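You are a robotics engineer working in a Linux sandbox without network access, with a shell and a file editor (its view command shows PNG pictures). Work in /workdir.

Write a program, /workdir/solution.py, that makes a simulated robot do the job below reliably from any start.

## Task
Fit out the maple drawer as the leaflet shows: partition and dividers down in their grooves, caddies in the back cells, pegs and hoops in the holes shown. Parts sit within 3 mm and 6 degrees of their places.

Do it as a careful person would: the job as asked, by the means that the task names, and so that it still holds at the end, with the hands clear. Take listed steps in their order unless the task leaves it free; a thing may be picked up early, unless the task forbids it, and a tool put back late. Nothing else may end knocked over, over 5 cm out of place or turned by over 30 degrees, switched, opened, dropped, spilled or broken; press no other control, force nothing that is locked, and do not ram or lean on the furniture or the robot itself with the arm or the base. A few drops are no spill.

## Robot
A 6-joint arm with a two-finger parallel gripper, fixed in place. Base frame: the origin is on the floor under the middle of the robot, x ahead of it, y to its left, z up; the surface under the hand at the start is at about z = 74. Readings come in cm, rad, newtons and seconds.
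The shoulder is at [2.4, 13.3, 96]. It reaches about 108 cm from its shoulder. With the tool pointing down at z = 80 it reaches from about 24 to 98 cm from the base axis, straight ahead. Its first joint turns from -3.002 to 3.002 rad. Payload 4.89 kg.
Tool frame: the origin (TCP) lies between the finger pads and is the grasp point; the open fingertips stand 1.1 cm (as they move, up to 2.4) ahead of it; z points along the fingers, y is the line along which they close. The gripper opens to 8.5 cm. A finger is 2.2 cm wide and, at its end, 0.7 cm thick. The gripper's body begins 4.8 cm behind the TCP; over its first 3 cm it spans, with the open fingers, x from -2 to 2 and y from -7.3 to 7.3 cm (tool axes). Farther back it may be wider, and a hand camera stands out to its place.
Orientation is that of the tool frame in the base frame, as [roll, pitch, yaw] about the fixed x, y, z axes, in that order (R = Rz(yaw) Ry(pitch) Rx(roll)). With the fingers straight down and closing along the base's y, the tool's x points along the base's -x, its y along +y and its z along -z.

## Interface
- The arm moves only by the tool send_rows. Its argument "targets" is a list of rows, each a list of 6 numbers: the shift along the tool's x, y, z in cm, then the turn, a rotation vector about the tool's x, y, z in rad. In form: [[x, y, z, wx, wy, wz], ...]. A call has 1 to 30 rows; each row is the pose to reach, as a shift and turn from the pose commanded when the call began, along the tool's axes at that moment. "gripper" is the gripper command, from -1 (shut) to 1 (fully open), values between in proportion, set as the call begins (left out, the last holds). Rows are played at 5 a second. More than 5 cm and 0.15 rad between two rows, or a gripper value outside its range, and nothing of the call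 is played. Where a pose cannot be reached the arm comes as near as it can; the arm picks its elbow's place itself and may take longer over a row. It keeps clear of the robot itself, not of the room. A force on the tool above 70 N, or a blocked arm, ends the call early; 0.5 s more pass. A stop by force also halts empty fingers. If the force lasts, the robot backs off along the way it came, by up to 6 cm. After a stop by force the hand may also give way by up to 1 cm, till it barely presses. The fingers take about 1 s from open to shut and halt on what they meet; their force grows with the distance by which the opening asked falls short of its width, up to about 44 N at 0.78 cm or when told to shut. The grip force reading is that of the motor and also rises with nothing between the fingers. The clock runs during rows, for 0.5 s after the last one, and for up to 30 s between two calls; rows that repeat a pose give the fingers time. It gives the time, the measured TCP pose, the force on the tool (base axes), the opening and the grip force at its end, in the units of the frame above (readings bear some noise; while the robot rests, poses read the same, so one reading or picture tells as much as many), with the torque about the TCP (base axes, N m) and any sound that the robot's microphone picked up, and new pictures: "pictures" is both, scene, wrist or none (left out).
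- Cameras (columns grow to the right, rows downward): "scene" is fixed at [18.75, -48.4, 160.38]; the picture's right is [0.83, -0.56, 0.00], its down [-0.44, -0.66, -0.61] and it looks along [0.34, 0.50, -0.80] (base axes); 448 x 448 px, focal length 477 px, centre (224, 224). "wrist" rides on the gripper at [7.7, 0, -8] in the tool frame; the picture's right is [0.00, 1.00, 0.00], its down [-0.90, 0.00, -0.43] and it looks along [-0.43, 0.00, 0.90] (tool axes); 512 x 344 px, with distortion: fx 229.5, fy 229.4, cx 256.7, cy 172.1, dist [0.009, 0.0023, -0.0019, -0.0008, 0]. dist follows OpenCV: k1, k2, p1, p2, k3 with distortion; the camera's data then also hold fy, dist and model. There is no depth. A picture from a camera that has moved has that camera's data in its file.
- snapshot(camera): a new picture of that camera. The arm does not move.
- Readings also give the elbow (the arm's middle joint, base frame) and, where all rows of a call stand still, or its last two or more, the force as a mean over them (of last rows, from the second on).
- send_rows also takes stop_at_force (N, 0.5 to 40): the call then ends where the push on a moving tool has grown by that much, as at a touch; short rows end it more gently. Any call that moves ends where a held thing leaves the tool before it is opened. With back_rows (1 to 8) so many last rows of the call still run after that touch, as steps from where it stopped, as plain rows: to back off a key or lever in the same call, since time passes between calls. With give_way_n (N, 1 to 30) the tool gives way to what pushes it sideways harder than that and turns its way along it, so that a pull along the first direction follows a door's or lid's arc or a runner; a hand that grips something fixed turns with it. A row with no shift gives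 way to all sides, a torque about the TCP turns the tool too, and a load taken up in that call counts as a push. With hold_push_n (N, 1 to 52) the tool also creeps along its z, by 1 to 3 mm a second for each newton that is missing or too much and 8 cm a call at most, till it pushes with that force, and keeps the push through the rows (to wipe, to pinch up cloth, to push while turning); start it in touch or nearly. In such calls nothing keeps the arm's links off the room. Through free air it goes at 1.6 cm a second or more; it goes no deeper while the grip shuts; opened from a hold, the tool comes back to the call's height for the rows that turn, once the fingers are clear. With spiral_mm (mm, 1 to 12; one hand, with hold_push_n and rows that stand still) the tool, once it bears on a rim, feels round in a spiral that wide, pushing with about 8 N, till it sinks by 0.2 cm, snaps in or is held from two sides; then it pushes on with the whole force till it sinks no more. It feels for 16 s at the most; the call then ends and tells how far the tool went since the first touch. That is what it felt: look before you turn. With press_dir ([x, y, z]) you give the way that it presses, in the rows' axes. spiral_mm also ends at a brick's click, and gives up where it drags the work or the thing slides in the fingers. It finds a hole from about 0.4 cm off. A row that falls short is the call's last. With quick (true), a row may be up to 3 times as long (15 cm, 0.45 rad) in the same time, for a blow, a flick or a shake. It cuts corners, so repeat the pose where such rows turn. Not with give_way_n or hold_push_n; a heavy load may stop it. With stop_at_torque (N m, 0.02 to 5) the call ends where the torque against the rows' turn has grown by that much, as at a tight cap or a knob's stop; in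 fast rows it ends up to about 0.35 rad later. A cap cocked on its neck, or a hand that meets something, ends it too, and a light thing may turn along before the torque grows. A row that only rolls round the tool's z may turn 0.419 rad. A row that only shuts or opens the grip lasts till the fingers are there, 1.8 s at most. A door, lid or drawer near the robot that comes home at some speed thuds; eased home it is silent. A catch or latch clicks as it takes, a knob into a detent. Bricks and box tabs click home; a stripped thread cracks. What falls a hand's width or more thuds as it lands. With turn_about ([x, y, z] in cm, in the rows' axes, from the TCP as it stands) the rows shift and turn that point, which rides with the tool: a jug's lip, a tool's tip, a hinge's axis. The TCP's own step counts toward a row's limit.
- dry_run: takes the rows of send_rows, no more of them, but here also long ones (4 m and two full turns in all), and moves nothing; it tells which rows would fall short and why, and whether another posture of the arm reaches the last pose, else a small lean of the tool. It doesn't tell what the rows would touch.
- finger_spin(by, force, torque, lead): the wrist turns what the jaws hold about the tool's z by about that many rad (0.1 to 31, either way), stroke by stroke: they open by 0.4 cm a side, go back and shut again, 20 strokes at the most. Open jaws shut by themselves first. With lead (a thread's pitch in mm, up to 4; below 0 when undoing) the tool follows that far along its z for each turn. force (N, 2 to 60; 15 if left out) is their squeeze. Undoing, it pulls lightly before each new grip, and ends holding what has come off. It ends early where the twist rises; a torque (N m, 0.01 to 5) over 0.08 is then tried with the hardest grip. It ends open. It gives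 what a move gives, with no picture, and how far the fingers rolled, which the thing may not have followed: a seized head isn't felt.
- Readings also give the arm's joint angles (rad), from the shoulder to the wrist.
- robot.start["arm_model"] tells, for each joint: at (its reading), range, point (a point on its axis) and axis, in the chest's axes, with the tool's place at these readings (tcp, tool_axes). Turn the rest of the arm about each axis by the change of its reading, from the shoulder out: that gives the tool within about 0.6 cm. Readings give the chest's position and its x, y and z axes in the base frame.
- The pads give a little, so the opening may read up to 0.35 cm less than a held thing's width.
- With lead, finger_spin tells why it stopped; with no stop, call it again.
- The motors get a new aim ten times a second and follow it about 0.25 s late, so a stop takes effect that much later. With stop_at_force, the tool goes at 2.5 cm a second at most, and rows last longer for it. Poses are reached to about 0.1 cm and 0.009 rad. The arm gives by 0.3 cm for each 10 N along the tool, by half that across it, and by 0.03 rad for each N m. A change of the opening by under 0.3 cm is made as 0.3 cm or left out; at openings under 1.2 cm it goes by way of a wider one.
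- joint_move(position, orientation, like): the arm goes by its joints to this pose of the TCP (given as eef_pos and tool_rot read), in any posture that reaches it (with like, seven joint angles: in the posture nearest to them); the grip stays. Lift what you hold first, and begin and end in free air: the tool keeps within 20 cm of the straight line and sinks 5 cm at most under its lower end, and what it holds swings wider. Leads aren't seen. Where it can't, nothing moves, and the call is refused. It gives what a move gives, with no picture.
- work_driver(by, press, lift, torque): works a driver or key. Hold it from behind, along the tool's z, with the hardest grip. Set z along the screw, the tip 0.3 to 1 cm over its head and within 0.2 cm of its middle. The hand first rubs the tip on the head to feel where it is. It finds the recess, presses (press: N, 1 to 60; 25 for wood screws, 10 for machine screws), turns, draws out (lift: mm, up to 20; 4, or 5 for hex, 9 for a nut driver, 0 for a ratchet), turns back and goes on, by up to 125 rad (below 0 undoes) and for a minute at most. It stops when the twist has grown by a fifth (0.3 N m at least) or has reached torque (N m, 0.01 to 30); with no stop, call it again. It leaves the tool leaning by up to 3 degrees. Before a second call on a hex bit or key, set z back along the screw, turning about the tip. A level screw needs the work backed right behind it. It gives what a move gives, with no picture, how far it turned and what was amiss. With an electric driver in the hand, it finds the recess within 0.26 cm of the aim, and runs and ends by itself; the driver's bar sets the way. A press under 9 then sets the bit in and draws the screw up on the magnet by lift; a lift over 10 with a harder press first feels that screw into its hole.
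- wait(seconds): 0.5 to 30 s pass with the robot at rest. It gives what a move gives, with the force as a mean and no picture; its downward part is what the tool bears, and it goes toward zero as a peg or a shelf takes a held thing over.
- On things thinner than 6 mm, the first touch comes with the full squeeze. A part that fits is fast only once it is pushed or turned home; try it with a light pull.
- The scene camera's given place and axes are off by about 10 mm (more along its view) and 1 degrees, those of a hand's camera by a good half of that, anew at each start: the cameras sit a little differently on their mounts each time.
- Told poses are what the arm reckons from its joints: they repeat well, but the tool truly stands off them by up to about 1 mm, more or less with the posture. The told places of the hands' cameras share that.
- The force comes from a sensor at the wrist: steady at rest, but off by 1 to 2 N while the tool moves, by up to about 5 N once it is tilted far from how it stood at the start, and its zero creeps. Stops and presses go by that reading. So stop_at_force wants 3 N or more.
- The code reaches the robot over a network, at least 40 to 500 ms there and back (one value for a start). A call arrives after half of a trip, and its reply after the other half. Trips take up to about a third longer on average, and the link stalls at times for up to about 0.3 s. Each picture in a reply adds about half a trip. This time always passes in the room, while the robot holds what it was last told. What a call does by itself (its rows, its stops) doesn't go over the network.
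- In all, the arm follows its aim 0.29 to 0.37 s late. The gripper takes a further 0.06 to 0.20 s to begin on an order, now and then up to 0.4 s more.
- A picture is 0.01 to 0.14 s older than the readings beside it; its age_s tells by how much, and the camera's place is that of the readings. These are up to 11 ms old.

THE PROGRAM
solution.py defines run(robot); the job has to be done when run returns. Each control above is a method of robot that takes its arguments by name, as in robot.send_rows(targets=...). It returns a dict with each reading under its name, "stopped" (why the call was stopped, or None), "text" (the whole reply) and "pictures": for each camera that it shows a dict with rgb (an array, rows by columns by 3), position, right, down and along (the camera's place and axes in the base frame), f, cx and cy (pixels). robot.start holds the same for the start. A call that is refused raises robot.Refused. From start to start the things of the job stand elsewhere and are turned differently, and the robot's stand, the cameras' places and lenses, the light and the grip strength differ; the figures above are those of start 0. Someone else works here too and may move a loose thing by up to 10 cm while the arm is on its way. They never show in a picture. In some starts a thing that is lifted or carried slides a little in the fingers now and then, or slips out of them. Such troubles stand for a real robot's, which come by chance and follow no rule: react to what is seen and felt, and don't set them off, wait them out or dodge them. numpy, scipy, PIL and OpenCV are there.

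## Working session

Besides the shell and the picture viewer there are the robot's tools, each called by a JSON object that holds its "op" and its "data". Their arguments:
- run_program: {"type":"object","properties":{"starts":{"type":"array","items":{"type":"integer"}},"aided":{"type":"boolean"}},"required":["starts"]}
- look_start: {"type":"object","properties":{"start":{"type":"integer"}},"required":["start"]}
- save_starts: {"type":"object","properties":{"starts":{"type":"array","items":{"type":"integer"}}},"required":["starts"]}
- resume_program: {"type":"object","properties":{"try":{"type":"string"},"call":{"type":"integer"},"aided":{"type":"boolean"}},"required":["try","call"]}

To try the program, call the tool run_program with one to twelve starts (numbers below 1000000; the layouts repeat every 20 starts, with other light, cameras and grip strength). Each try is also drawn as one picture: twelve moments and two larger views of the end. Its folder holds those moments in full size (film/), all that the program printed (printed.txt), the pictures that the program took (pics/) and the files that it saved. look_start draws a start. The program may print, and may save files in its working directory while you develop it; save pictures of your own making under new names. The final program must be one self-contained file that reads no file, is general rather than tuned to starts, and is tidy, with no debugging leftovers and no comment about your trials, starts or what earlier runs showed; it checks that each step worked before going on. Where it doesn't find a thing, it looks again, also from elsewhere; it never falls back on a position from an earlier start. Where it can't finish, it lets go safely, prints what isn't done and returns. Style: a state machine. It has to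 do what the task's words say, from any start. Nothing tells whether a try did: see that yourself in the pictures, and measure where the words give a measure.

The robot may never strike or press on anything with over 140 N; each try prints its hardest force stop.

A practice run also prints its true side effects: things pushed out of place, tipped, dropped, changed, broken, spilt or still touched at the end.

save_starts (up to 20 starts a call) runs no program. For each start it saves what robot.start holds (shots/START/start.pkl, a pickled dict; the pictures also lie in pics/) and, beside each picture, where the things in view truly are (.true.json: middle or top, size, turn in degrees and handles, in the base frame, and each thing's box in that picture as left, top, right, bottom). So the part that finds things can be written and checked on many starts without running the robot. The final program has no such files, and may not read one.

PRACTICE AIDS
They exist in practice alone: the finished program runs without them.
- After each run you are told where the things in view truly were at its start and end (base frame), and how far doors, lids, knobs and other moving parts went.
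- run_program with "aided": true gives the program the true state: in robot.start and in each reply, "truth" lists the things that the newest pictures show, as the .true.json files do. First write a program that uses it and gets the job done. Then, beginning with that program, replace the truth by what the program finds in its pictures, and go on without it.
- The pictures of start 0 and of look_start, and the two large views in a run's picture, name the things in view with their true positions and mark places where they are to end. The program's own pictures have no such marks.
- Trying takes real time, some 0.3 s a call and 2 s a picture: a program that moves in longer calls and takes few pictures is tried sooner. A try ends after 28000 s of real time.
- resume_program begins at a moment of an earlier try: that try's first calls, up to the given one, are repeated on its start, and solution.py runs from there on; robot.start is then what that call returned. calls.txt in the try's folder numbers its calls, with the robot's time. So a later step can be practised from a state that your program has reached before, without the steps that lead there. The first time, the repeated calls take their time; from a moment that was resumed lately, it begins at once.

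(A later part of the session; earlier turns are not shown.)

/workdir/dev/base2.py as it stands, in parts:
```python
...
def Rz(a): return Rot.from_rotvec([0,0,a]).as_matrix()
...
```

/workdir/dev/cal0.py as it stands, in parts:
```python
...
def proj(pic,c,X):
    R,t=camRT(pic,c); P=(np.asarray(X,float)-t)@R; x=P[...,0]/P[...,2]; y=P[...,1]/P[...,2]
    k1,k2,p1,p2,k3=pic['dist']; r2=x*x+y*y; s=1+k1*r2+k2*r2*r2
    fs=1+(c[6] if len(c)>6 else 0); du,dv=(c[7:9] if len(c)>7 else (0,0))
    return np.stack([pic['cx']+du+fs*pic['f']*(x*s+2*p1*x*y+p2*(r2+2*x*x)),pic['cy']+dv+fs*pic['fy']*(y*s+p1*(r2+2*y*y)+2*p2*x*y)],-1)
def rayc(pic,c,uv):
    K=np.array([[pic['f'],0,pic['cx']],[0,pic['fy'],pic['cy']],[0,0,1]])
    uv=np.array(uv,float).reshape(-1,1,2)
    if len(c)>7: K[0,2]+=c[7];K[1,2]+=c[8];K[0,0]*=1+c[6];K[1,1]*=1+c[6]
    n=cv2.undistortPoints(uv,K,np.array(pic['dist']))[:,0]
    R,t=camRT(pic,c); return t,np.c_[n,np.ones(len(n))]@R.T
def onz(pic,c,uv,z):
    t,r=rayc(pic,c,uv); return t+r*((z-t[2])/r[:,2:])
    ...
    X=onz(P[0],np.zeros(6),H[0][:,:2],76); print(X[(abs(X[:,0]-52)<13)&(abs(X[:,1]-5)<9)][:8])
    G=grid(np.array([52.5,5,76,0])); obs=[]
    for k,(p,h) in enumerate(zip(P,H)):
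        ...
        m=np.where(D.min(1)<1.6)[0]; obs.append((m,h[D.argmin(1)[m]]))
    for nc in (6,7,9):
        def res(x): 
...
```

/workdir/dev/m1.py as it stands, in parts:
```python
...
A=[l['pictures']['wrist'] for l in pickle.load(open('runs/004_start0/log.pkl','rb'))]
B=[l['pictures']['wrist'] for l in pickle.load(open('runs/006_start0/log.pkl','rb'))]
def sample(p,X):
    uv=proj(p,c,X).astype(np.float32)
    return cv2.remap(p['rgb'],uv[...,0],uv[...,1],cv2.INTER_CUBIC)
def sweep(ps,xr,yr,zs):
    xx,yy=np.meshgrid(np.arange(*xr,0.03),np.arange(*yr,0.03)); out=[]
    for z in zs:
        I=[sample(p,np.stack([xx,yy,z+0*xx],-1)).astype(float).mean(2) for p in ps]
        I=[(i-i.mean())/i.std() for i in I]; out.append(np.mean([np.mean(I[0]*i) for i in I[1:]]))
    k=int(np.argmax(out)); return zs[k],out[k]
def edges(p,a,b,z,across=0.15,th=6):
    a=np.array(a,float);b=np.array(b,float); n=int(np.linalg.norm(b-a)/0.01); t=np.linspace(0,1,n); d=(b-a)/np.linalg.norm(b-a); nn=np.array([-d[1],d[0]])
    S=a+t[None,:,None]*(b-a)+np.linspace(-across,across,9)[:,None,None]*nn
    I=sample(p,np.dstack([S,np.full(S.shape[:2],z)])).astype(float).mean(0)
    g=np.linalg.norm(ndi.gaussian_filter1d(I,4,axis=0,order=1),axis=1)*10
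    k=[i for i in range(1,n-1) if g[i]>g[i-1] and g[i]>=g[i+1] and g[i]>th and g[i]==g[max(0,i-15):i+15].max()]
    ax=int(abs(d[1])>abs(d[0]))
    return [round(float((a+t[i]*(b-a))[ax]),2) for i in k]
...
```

View /workdir/dev/t.png

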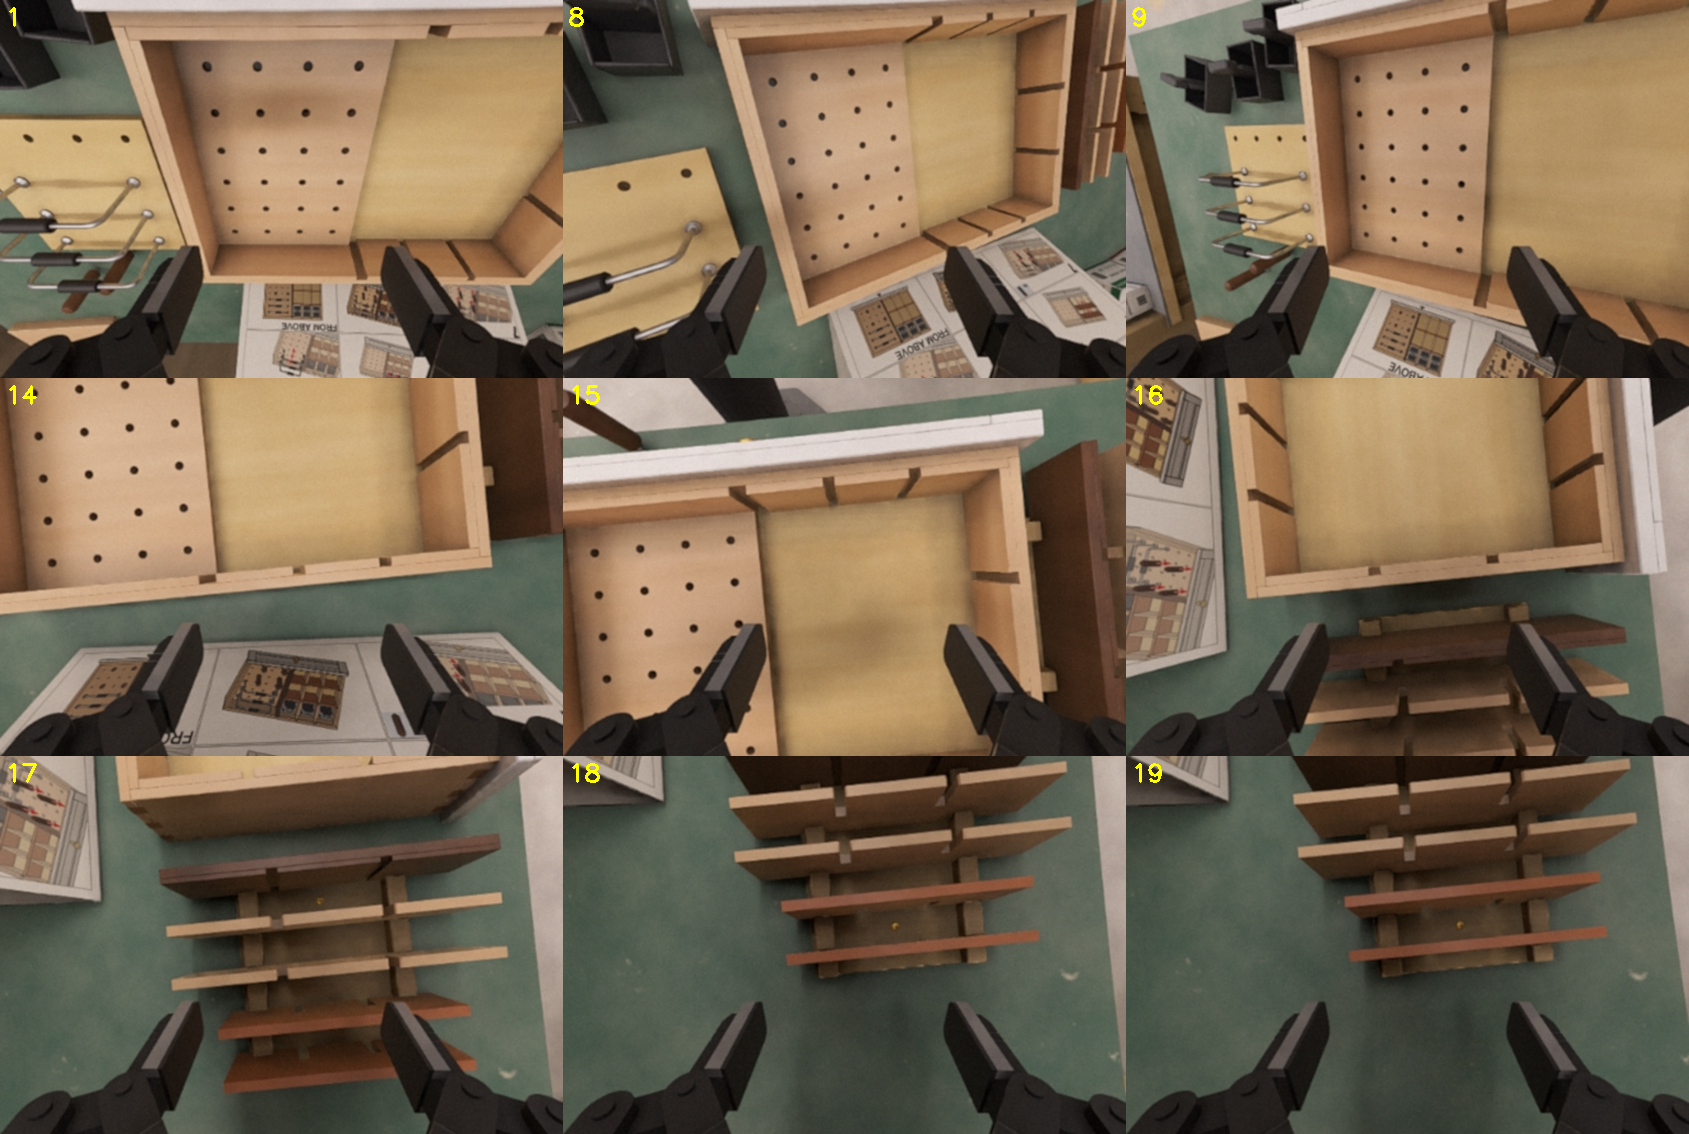

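```bash
cd /workdir; sed -i 's/G=grid(np.array(\[52.5,5,76,0\]))/G=grid(np.array([53.5,5,76.2,0]))/; s/for nc in (6,7,9)/for nc in (6,)/' dev/cal0.py; python3 dev/cal0.py | tail -18; python3 dev/m1.py
```

```text
[53.511  4.974 76.222 -0.     4.302  4.002 -0.33  -0.228 -0.435  0.002 -0.009 -0.001] 0.0675996250680555
24 [-0.018  0.003] [0.006 0.005]
24 [-0.007  0.007] [0.01  0.007]
24 [0.015 0.006] [0.007 0.007]
24 [ 0.005 -0.009] [0.006 0.011]
24 [0.007 0.003] [0.007 0.007]
24 [ 0.004 -0.006] [0.009 0.008]
24 [-0.001 -0.015] [0.008 0.011]
23 [0.014 0.039] [0.008 0.01 ]
24 [ 0.01  -0.013] [0.009 0.008]
24 [-0.012 -0.005] [0.006 0.012]
24 [-0.004 -0.013] [0.007 0.01 ]
24 [-0.008 -0.01 ] [0.01  0.008]
23 [0.006 0.006] [0.009 0.008]
24 [-0.002  0.006] [0.007 0.005]
24 [-0.005  0.   ] [0.005 0.005]
20 [0.001 0.005] [0.005 0.006]
8 [-0.006 -0.001] [0.004 0.003]
wall top (np.float64(81.24999999999993), np.float64(0.8719415920178888))
80.9 outer y+ [34.05, 34.81, 35.58] [35.28, 36.93] [33.22, 34.23, 35.08, 35.79, 36.18, 36.76]
81.0 outer y+ [34.05, 34.81, 35.57] [35.34] [33.18, 34.18, 35.03, 35.73, 36.12, 36.7]
81.2 outer y+ [34.06, 34.8, 35.56] [35.48] [33.1, 34.09, 34.91, 35.62, 36.0, 36.57]
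81.4 outer y+ [34.06, 34.8, 35.55] [35.61] [33.99, 34.8, 35.51, 35.88, 36.45]
```

```bash
cd /workdir; cat > dev/m2.py <<'E'
from m1 import *
def rel(v,o): return [round(a-o,2) for a in v]
X0,Y0=53.51,14.975
for z in (81.2,81.3):
  print('z',z)
  print(' back grooves y (B14)',rel(edges(B[14],(66.3,10),(66.3,36),z,0.1),Y0))
  print(' back grooves y (A2)',rel(edges(A[2],(66.3,19),(66.3,25),z,0.1),Y0))
  print(' front grooves y (A1)',rel(edges(A[1],(40.7,12),(40.7,36),z,0.1),Y0))
  print(' front grooves y (B15)',rel(edges(B[15],(40.7,10),(40.7,36),z,0.1),Y0))
  print(' side grooves x (A4)',rel(edges(A[4],(38,34.4),(69,34.4),z,0.1),X0))
  print(' side grooves x (B16)',rel(edges(B[16],(38,34.4),(69,34.4),z,0.1),X0))
  print(' back wall x',rel(edges(B[14],(64,18),(69,18),z),X0),'in groove',rel(edges(B[14],(65,21.7),(69,21.7),z),X0),rel(edges(B[14],(65,14.9),(69,14.9),z),X0),rel(edges(A[2],(65,21.7),(69,21.7),z),X0))
  print(' front wall x',rel(edges(B[15],(36,18),(43,18),z),X0),'in groove',rel(edges(B[15],(38,21.7),(42,21.7),z),X0),rel(edges(A[1],(38,21.7),(42,21.7),z),X0))
  print(' side groove depth',rel(edges(A[4],(49.3,33),(49.3,37),z),Y0),rel(edges(A[3],(49.3,33),(49.3,37),z),Y0))
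  print(' right wall',rel(edges(A[0],(46,-7),(46,-2),z),Y0),rel(edges(A[9],(58,-7),(58,-2),z),Y0))
print('pegboard edge',rel(edges(A[0],(48,12),(48,17),76.22),Y0),rel(edges(A[1],(48,12),(48,17),76.22),Y0))
for z in (74.8,75,75.2): print('floor',z,rel(edges(A[1],(38,25),(45,25),z),X0),rel(edges(A[2],(63,25),(68,25),z),X0),rel(edges(A[3],(53,31),(53,36),z),Y0))
print('front panel',sweep([A[1],B[15],A[5]],(37,39.3),(35,37.3),np.arange(81,84,0.05)),rel(edges(A[1],(35,25),(40,25),82.6),X0),rel(edges(A[1],(38.5,33),(38.5,39),82.6),Y0))
X0=52.5
for nm,y,z,ps in (('part',41.4,80.8,[B[17],A[7],A[4]]),('long',45.3,80.4,[B[17],A[7],A[4]]),('long',49.5,80.4,[B[17],A[7],B[18]]),('cross',53.7,80.4,[B[18],A[7]]),('cross',57.9,80.4,[B[18],A[7],A[6]])):
    for p in ps: print(nm,rel(edges(p,(38,y),(67,y),z,0.1,5),X0))
print('rack y',edges(A[5],(45,39),(45,60),80.4),edges(A[5],(45,39),(45,43),80.8),edges(A[5],(48.3,39),(48.3,43),80.8,th=3))
for z in (75.5,76.5,77.0):
    print('cross notch',rel(edges(A[6],(42,58.3),(63,58.3),z,0.01,3),X0))
E
python3 dev/m2.py
```

```text
z 81.2
 back grooves y (B14) [-1.04, 0.26, 6.06, 6.6, 6.96, 7.33, 12.51, 13.1, 13.4, 19.92, 20.64]
 back grooves y (A2) [6.08, 6.47, 6.92]
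 front grooves y (A1) [-1.04, -0.28, 0.24, 6.03, 6.92, 12.49, 13.35, 19.91, 20.64]
 front grooves y (B15) [-1.03, -0.36, -0.17, 0.26, 6.04, 6.9, 12.49, 12.85, 13.35, 19.89, 20.62]
 side grooves x (A4) [-15.16, -14.75, -14.47, -14.09, -13.82, -13.26, -12.55, -4.91, -4.35, -4.01, 3.97, 4.51, 4.85, 12.5, 13.35, 14.06, 14.57, 15.34]
 side grooves x (B16) [-15.13, -14.48, -14.1, -13.28, -12.56, -4.9, -4.03, 3.95, 4.83, 12.46, 12.62, 13.17, 13.34, 14.03, 15.13, 15.41]
 back wall x [11.88, 12.52, 13.14, 14.01] in groove [12.54, 13.22, 14.02] [12.54, 13.15, 14.01] [13.28, 14.25]
 front wall x [-16.48, -15.9, -14.52, -14.0, -13.5, -13.2, -12.54, -11.37, -11.0, -10.66] in groove [-14.53, -14.0, -13.63, -13.23, -11.84] [-14.61, -13.97, -13.68, -13.22]
 side groove depth [19.16, 19.73, 20.55] [18.6, 18.93, 19.53, 19.85, 20.71]
 right wall [-20.52, -19.8, -18.98, -17.96, -17.38, -17.11] [-20.38, -18.86]
z 81.3
 back grooves y (B14) [-0.99, 0.28, 6.06, 6.58, 6.95, 7.33, 12.47, 13.06, 13.35, 19.84, 20.56]
 back grooves y (A2) [6.1, 6.46, 6.92]
 front grooves y (A1) [-0.98, -0.21, 0.29, 6.04, 6.94, 12.49, 13.33, 19.84, 20.59]
 front grooves y (B15) [-0.98, -0.3, -0.13, 0.29, 6.04, 6.92, 12.46, 12.83, 13.33, 19.82, 20.55]
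 side grooves x (A4) [-15.08, -14.67, -14.39, -14.02, -13.75, -13.19, -12.48, -4.89, -4.34, -3.99, 3.94, 4.48, 4.82, 12.42, 13.27, 13.97, 14.47, 15.24, 15.43]
 side grooves x (B16) [-15.04, -14.4, -14.02, -13.2, -12.48, -4.87, -4.0, 3.93, 4.82, 12.4, 12.56, 13.11, 13.28, 13.96, 15.06, 15.34]
 back wall x [11.88, 12.52, 13.14, 14.01] in groove [12.54, 13.22, 14.02] [12.54, 13.15, 14.01] [13.19, 14.14, 15.44]
 front wall x [-16.42, -15.85, -14.48, -13.96, -13.46, -13.16, -12.89, -12.51, -11.3, -10.97] in groove [-14.48, -13.96, -13.59, -13.2, -11.81] [-14.56, -13.92, -13.64, -13.18]
 side groove depth [19.16, 19.71, 20.55] [18.53, 18.87, 19.46, 19.78, 20.63]
 right wall [-20.46, -19.75, -18.93, -17.93, -17.34, -17.07] [-20.45, -18.93]
pegboard edge [-1.01, -0.61, -0.38, 0.27] [-1.01, -0.54, -0.11, 0.12]
floor 74.8 [-15.06, -13.37, -12.6] [9.64, 9.89, 12.74, 13.2] [18.41, 18.8, 19.45, 19.67]
floor 75 [-14.98, -13.3, -12.53] [9.57, 9.79, 12.62, 13.07] [18.31, 18.7, 19.35, 19.57]
floor 75.2 [-14.9, -13.24, -12.48] [9.7, 12.5, 12.95] [18.23, 18.62, 19.25, 19.48]
front panel (np.float64(82.44999999999992), np.float64(0.9946533064880176)) [-18.07, -16.66, -15.69, -15.18, -13.92] [18.1, 21.46]
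part [-12.96, -10.34, -10.15, -6.77, -5.42, -4.83, -3.94, -3.22, 0.59, 1.06, 3.53, 3.93, 4.82, 7.42, 8.58, 8.9, 12.93]
part [-12.94, -12.1, -11.3, -10.49, -9.41, -7.18, -4.88, -3.99, 0.15, 3.89, 4.8, 6.65, 7.45, 8.86, 9.18, 10.27, 11.01, 11.76, 12.9]
part [-12.93, -4.83, -4.0, -3.58, 2.2, 3.97, 4.19, 4.57, 4.8, 7.49, 8.33, 9.43, 12.88]
long [-13.01, -4.83, -3.92, 3.87, 4.91, 12.98]
long [-13.0, -7.84, -5.5, -4.82, -3.98, 3.82, 4.31, 4.72, 12.98]
long [-12.97, -4.8, -3.95, -1.68, 3.41, 3.89, 4.76, 5.12, 7.96, 12.95]
long [-13.01, -4.78, -4.36, -3.92, 3.93, 4.77, 12.98]
long [-12.99, -4.85, -3.94, -1.33, -0.6, 0.75, 1.02, 1.37, 3.83, 4.31, 4.74, 5.72, 12.98]
long [-13.03, -4.79, -4.22, -3.94, -2.8, 3.07, 3.94, 4.36, 4.82, 9.24, 11.23, 12.98, 13.48]
cross [-9.8, 7.52, 9.74, 11.58]
cross [-9.78, -1.21, -0.82, 0.29, 0.55, 1.11, 1.49, 9.73]
cross [-10.47, -10.28, -9.77, -7.59, 4.21, 5.55, 9.76, 12.35]
cross [-9.78, -1.07, 1.12, 1.9, 9.72, 11.97]
cross [-13.17, -9.8, -2.93, -2.18, 0.15, 0.87, 2.1, 9.69]
rack y [39.17, 40.47, 41.13, 41.29, 41.62, 42.96, 43.23, 43.51, 44.93, 45.78, 46.35, 49.1, 49.98, 52.37, 52.66, 53.32, 54.15, 55.65, 56.17, 56.78, 57.52, 58.34] [39.36, 40.61, 41.45, 41.76] [39.17, 39.47, 39.8, 40.62, 41.01, 41.35, 42.94]
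cross notch [-10.31, -9.84, -9.21, -8.81, -8.37, -7.91, -6.54, -6.24, -5.72, -5.04, -4.69, -4.31, -4.03, -3.58, -3.12, -2.83, -2.11, -0.95, -0.03, 1.12, 1.31, 1.78, 2.66, 3.41, 4.07, 4.57, 5.35, 5.68, 6.12, 6.43, 7.34, 8.33, 8.8, 9.08, 9.73, 10.28]
cross notch [-10.23, -9.84, -9.09, -8.84, -8.22, -7.82, -7.37, -7.11, -6.71, -6.41, -6.12, -5.63, -5.0, -4.68, -4.29, -3.72, -3.31, -3.13, -2.85, -2.4, -1.94, -1.2, -1.0, -0.58, -0.41, 0.14, 0.62, 1.22, 2.13, 2.32, 2.67, 3.32, 3.57, 4.36, 4.85, 5.74, 6.05, 6.57, 6.9, 7.11, 7.51, 7.76, 8.18, 8.43, 9.72, 10.1, 10.42]
cross notch [-10.41, -9.83, -9.19, -8.86, -8.3, -7.09, -6.86, -6.16, -5.93, -5.31, -5.1, -4.76, -4.29, -3.82, -3.6, -3.11, -2.82, -2.49, -2.05, -1.41, -0.48, 0.53, 1.12, 1.68, 1.93, 2.26, 2.71, 3.31, 3.63, 3.86, 4.22, 4.73, 5.1, 5.64, 5.86, 6.18, 6.44, 6.86, 7.47, 9.12, 9.33, 9.73, 10.25]
```

```bash
cd /workdir; python3 -c "
import pickle,cv2,numpy as np
L=pickle.load(open('runs/006_start0/log.pkl','rb'))
ims=[np.ascontiguousarray(L[i]['pictures']['scene']['rgb'][:,:,::-1]) for i in (21,24,27,28,29)]
ims=[(255*(i/255.)**0.6).astype(np.uint8) for i in ims]
W=[cv2.resize(np.ascontiguousarray(L[i]['pictures']['wrist']['rgb'][:,:,::-1]),(448,301)) for i in (22,24,25,27)]
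cv2.imwrite('dev/t.png',np.vstack([np.hstack([ims[0],ims[2],ims[3],ims[4]]),np.hstack(W)]))
"
```

```text
(no output)
```

View /workdir/dev/t.png

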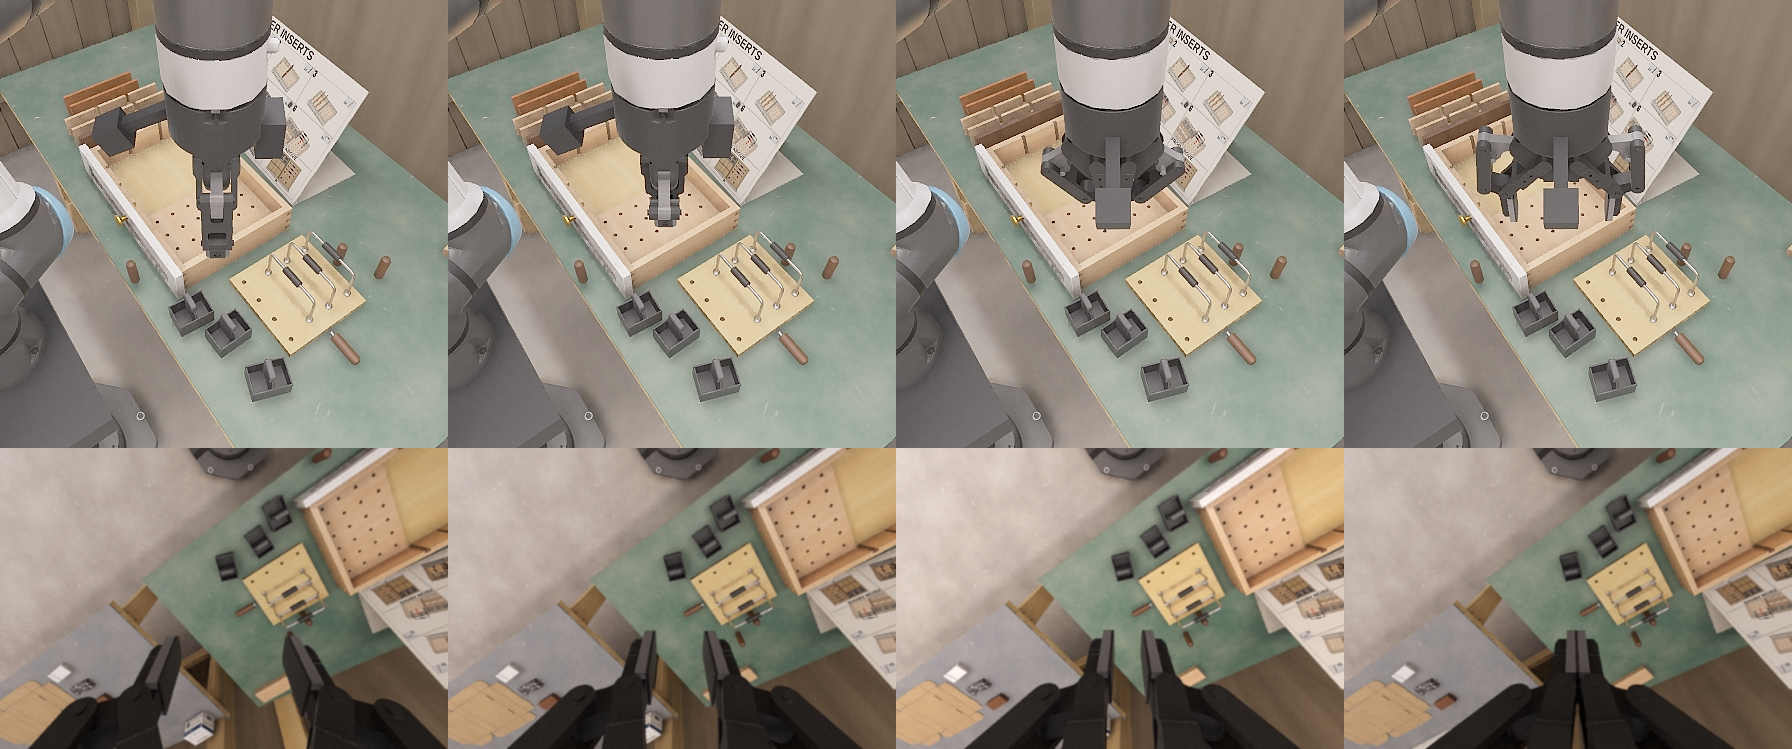

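```bash
cd /workdir; cat > dev/col.py <<'E'
from cal0 import *
np.set_printoptions(precision=2,suppress=True,linewidth=200)
for s in range(100,110):
    L=pickle.load(open(f'runs/005_start{s}/log.pkl','rb')); T=L[0]['truth']; out={}
    for k in (1,2,3,8,9):
        p=L[k]['pictures']['wrist']; im=cv2.GaussianBlur(p['rgb'].astype(np.float32),(0,0),0.8)+4
        F=np.dstack([np.log(im[...,0]/im[...,1]),np.log(im[...,2]/im[...,1]),np.log(im[...,1])])
        g=(F[...,0]<-0.05)&(F[...,1]<0.02)&(F[...,2]>3.8); t=np.median(F[g],0); out.setdefault('tab',[]).append(t)
        def add(n,X):
            u,v=proj(p,np.zeros(6),X)
            if 5<u<507 and 5<v<220: out.setdefault(n,[]).append(F[int(v+.5),int(u+.5)]-t)
        for o in T:
            c=np.array(o['centre'])
            if 'peg' in o['name'] and k in(2,3): add('peg',c+[0,0,.5*(o['tilt']==0)])
            if 'caddy' in o['name'] and k in(2,3): add('cad',c+[0,0,3.5]);add('cadi',c+[0,0,-1])
            if 'maple' in o['name'] and k==8: add('floor',c+[2,10*np.sign(-o['yaw']),-3]);add('front',c+[-13.3*np.sign(-o['yaw']),-10,4.3])
            if 'hoop' in o['name'] and k in(2,3): add('hb',[c[0]-2.5,c[1]+3,75.5])
    print(s,' '.join(f"{n}{np.median(v,0)}" for n,v in sorted(out.items())))
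E
python3 dev/col.py; python3 -c "
import pickle,cv2,numpy as np
ims=[]
for s,k in ((100,1),(104,1),(108,1),(102,2),(103,2),(107,2)):
    L=pickle.load(open(f'runs/005_start{s}/log.pkl','rb'))
    ims.append(cv2.resize(np.ascontiguousarray(L[k]['pictures']['wrist']['rgb'][:,:,::-1]),None,fx=1.2,fy=1.2))
cv2.imwrite('dev/t.png',np.vstack([np.hstack(ims[i:i+3]) for i in (0,3)]))"
```

```text
100 cad[ 0.19  0.15 -0.3 ] cadi[ 0.25  0.06 -1.3 ] floor[ 0.25 -0.14  0.47] front[0.2  0.14 0.24] hb[ 0.23 -0.12  0.43] peg[ 0.42 -0.01 -0.23] tab[-0.08 -0.23  4.83]
101 cad[ 0.17  0.11 -0.94] cadi[ 0.16  0.12 -0.81] floor[ 0.23 -0.13  0.45] front[0.15 0.15 0.55] hb[ 0.22 -0.15  0.34] tab[-0.12 -0.17  4.89]
102 cad[ 0.15  0.13 -0.23] cadi[ 0.16  0.13 -1.36] floor[ 0.27 -0.23  0.23] front[0.12 0.12 0.49] hb[ 0.23 -0.16  0.38] peg[ 0.39 -0.11 -0.78] tab[-0.09 -0.17  4.95]
103 cad[ 0.18  0.13 -0.79] cadi[ 0.18  0.11 -1.07] floor[ 0.3  -0.21  0.41] front[0.16 0.16 0.6 ] hb[ 0.26 -0.18  0.4 ] peg[ 0.41 -0.2  -1.05] tab[-0.1  -0.26  4.69]
104 cad[ 0.17  0.14 -0.41] cadi[ 0.19  0.11 -1.04] front[0.16 0.13 0.37] hb[ 0.26 -0.14 -0.08] peg[ 0.39 -0.11 -0.72] tab[-0.08 -0.23  4.79]
105 cad[ 0.15  0.12 -0.27] cadi[ 0.17  0.1  -1.17] front[0.12 0.12 0.5 ] hb[ 0.21 -0.14  0.38] peg[ 0.45 -0.13 -0.65] tab[-0.1  -0.16  4.93]
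106 cad[ 0.17  0.12 -0.51] cadi[ 0.17  0.13 -1.38] floor[ 0.29 -0.21  0.46] front[0.15 0.14 0.73] hb[ 0.27 -0.2   0.38] peg[ 0.4  -0.18 -0.95] tab[-0.11 -0.16  4.66]
107 cad[ 0.18  0.15 -0.25] cadi[ 0.17  0.11 -0.58] floor[ 0.3  -0.19  0.34] front[0.17 0.13 0.54] hb[ 0.25 -0.13  0.43] peg[ 0.48 -0.13 -0.57] tab[-0.08 -0.23  4.75]
108 cad[ 0.2   0.15 -0.27] cadi[ 0.23  0.14 -1.32] hb[ 0.29 -0.16  0.34] peg[ 0.53 -0.24 -0.99] tab[-0.07 -0.24  4.74]
109 cad[ 0.16  0.15 -0.3 ] cadi[ 0.19  0.07 -1.65] floor[ 0.19  0.04 -0.71] front[0.12 0.14 0.58] hb[ 0.23 -0.14  0.4 ] peg[ 0.43 -0.23 -0.83] tab[-0.1  -0.21  4.86]
```

View /workdir/dev/t.png

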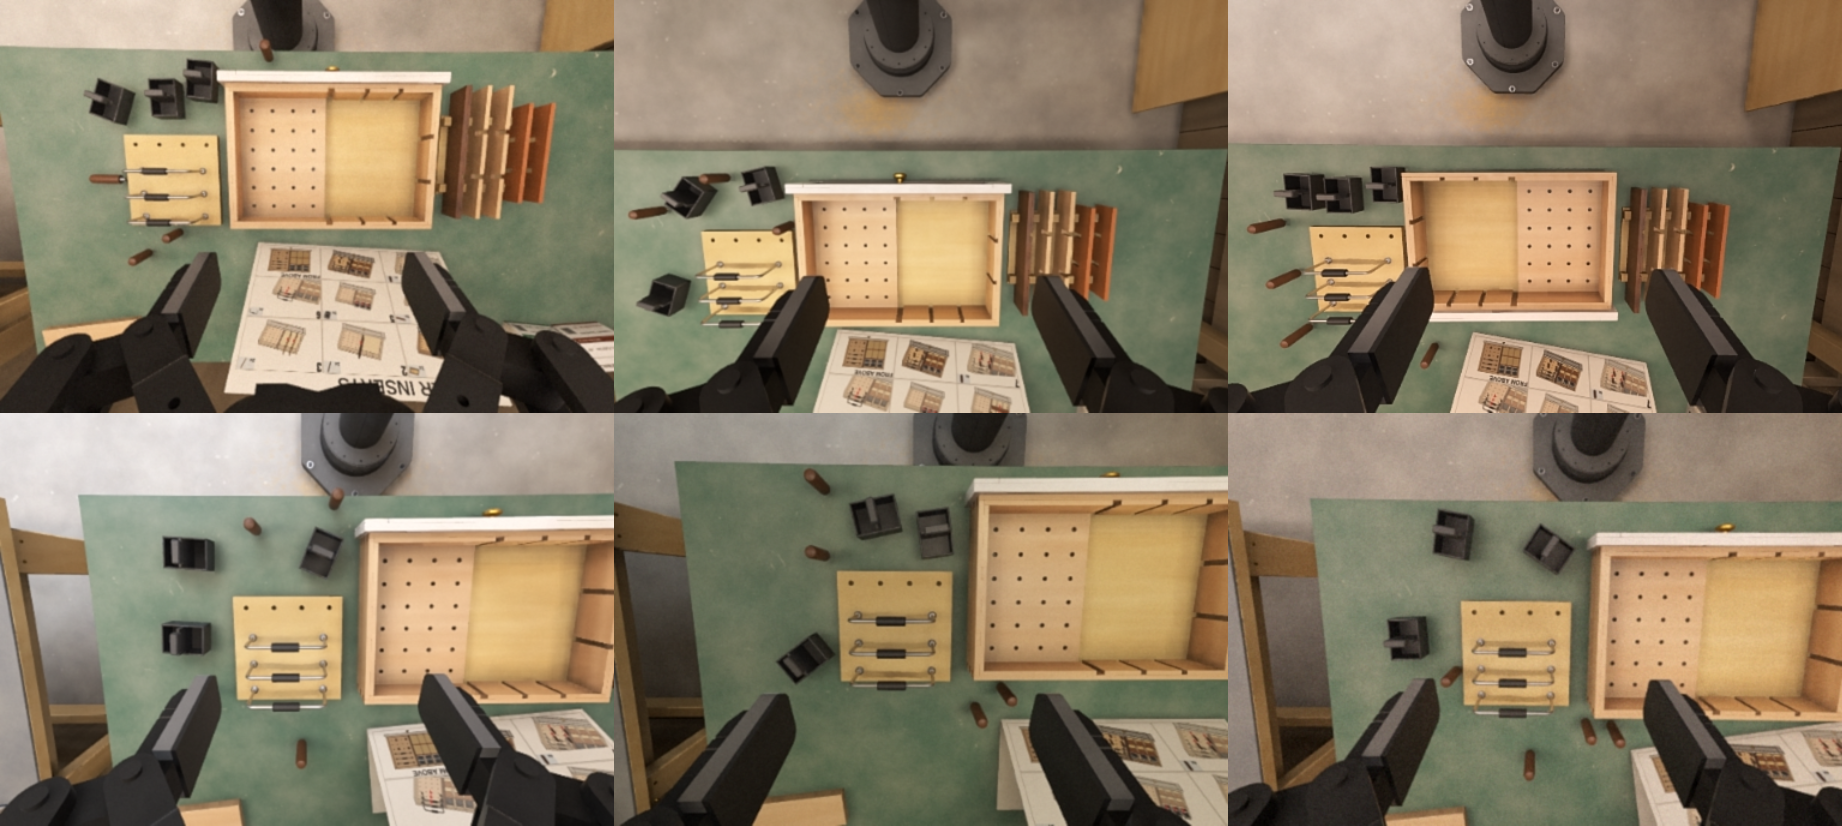

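```bash
cd /workdir; cat > dev/m3.py <<'E'
from m1 import *
def tri(obs):
    M=np.zeros((3,3));b=np.zeros(3)
    for k,x,y in obs:
        o,r=rayc(A[k],c,[(x+.5)/1.9-.5,(y+.5)/1.9-.5]); r=r[0]/np.linalg.norm(r[0]); P=np.eye(3)-np.outer(r,r); M+=P;b+=P@o
    return np.linalg.solve(M,b).round(2)
print('hb holes',tri([(8,316,218),(9,1339-973,195),(10,723,823-654),(12,581,570)]),tri([(8,688,217),(9,1605-973,193),(14,900,1061-654)]))
print('hb corners',tri([(8,244,169),(9,1298-973,159),(10,652,757-654),(12,528,525)]),tri([(8,765,166),(9,1647-973,157),(14,957,1017-654)]))
print('hb far',onz(A[9],c,[(1330-973)/1.9,505/1.9],75.5))
print('collar',tri([(8,365,327),(9,1358-973,294),(10,746,998-654)]),tri([(8,636,326),(9,1588-973,293)]))
print('sleeve',tri([(8,503,452),(9,1475-973,277)]))
print('caddy rim',tri([(12,473,286),(14,445,974-654)]),tri([(12,595,331),(14,569,974-654),(13,1378-973,344)]),tri([(12,529,498),(14,553,1108-654),(13,1575-973,344)]))
print('sleeve',edges(A[9],(61,-28),(61,-10),82.75,0.05,6),edges(A[9],(59,-19),(63,-19),82.75),edges(A[9],(59,-23),(63,-23),82.75))
print('peg',edges(A[10],(57.9,-38),(57.9,-29),75.0,0.1,4),edges(A[10],(56,-33),(60,-33),75.0),edges(A[10],(56,-30.05),(60,-30.05),75.0,0.1,4))
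print('hole',edges(A[10],(49,-26.5),(52,-26.5),75.5,0.05),edges(A[0],(42,3.0-.17),(45,3.0-.17),76.22,0.05))
th=np.radians(-111); R=Rz(th); xx,yy=np.meshgrid(np.arange(-5,5,0.025),np.arange(-5,5,0.025)); ims=[]
def grid_(im):
    im=(255*(im/255.)**0.6).astype(np.uint8); 
    for k in range(0,400,40): im[k,::4]=(255,0,0); im[::4,k]=(255,0,0)
    return im
for z in (78.5,81.4): ims.append(grid_(sample(A[12],np.stack([xx,yy,0*xx],-1)@R.T+[42.2,-30.1,z])))
ims.append(grid_(sample(A[14],np.stack([xx,0*xx,-yy],-1)@R.T+[42.2,-30.1,78])))
ims.append(grid_(sample(A[14],np.stack([xx,0*xx,-yy],-1)@Rz(np.radians(-89)).T+[41.4,-18.9,78])))
r2=[grid_(sample(A[13],np.stack([0*xx+2.65,xx,-yy],-1)@R.T+[42.2,-30.1,78])),grid_(sample(A[11],np.stack([0*xx,xx,-yy],-1)+[66,-25.45,79])),grid_(sample(A[8],np.stack([0*xx,xx,-yy],-1)+[56,-22,79])),grid_(sample(A[10],np.stack([yy,xx,0*yy],-1)+[57.9,-33.3,75]))]
cv2.imwrite('dev/t.png',np.vstack([np.hstack(ims),np.hstack(r2)])[:,:,::-1])
E
python3 dev/m3.py
```

```text
hb holes [ 50.53 -26.47  75.53] [ 50.52 -11.47  75.57]
hb corners [ 48.55 -28.78  75.5 ] [48.55 -9.16 75.57]
hb far [[ 68.156 -27.045  75.5  ]]
collar [ 56.08 -25.41  75.58] [ 56.12 -12.37  75.33]
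sleeve [ 56.03 -18.93  82.79]
caddy rim [ 38.04 -31.15  78.43] [ 42.91 -27.43  73.91] [ 42.03 -29.79  80.46]
sleeve [-25.99, -25.36, -24.87, -21.24, -16.69, -13.89, -13.42, -13.0, -12.62, -12.1, -11.78, -10.1] [59.74, 60.31, 60.68, 61.22, 61.77] [59.4, 59.98, 60.28, 60.89, 61.15]
peg [-37.69, -37.46, -37.16, -37.0, -32.2, -30.4, -29.95, -29.57, -29.08] [56.75, 57.27, 57.53, 57.89, 58.17, 58.68, 59.06, 59.32, 59.63] [56.78, 57.01, 57.81, 58.14, 58.73, 59.08]
hole [50.09, 50.53, 50.99] [43.12, 43.91]
```

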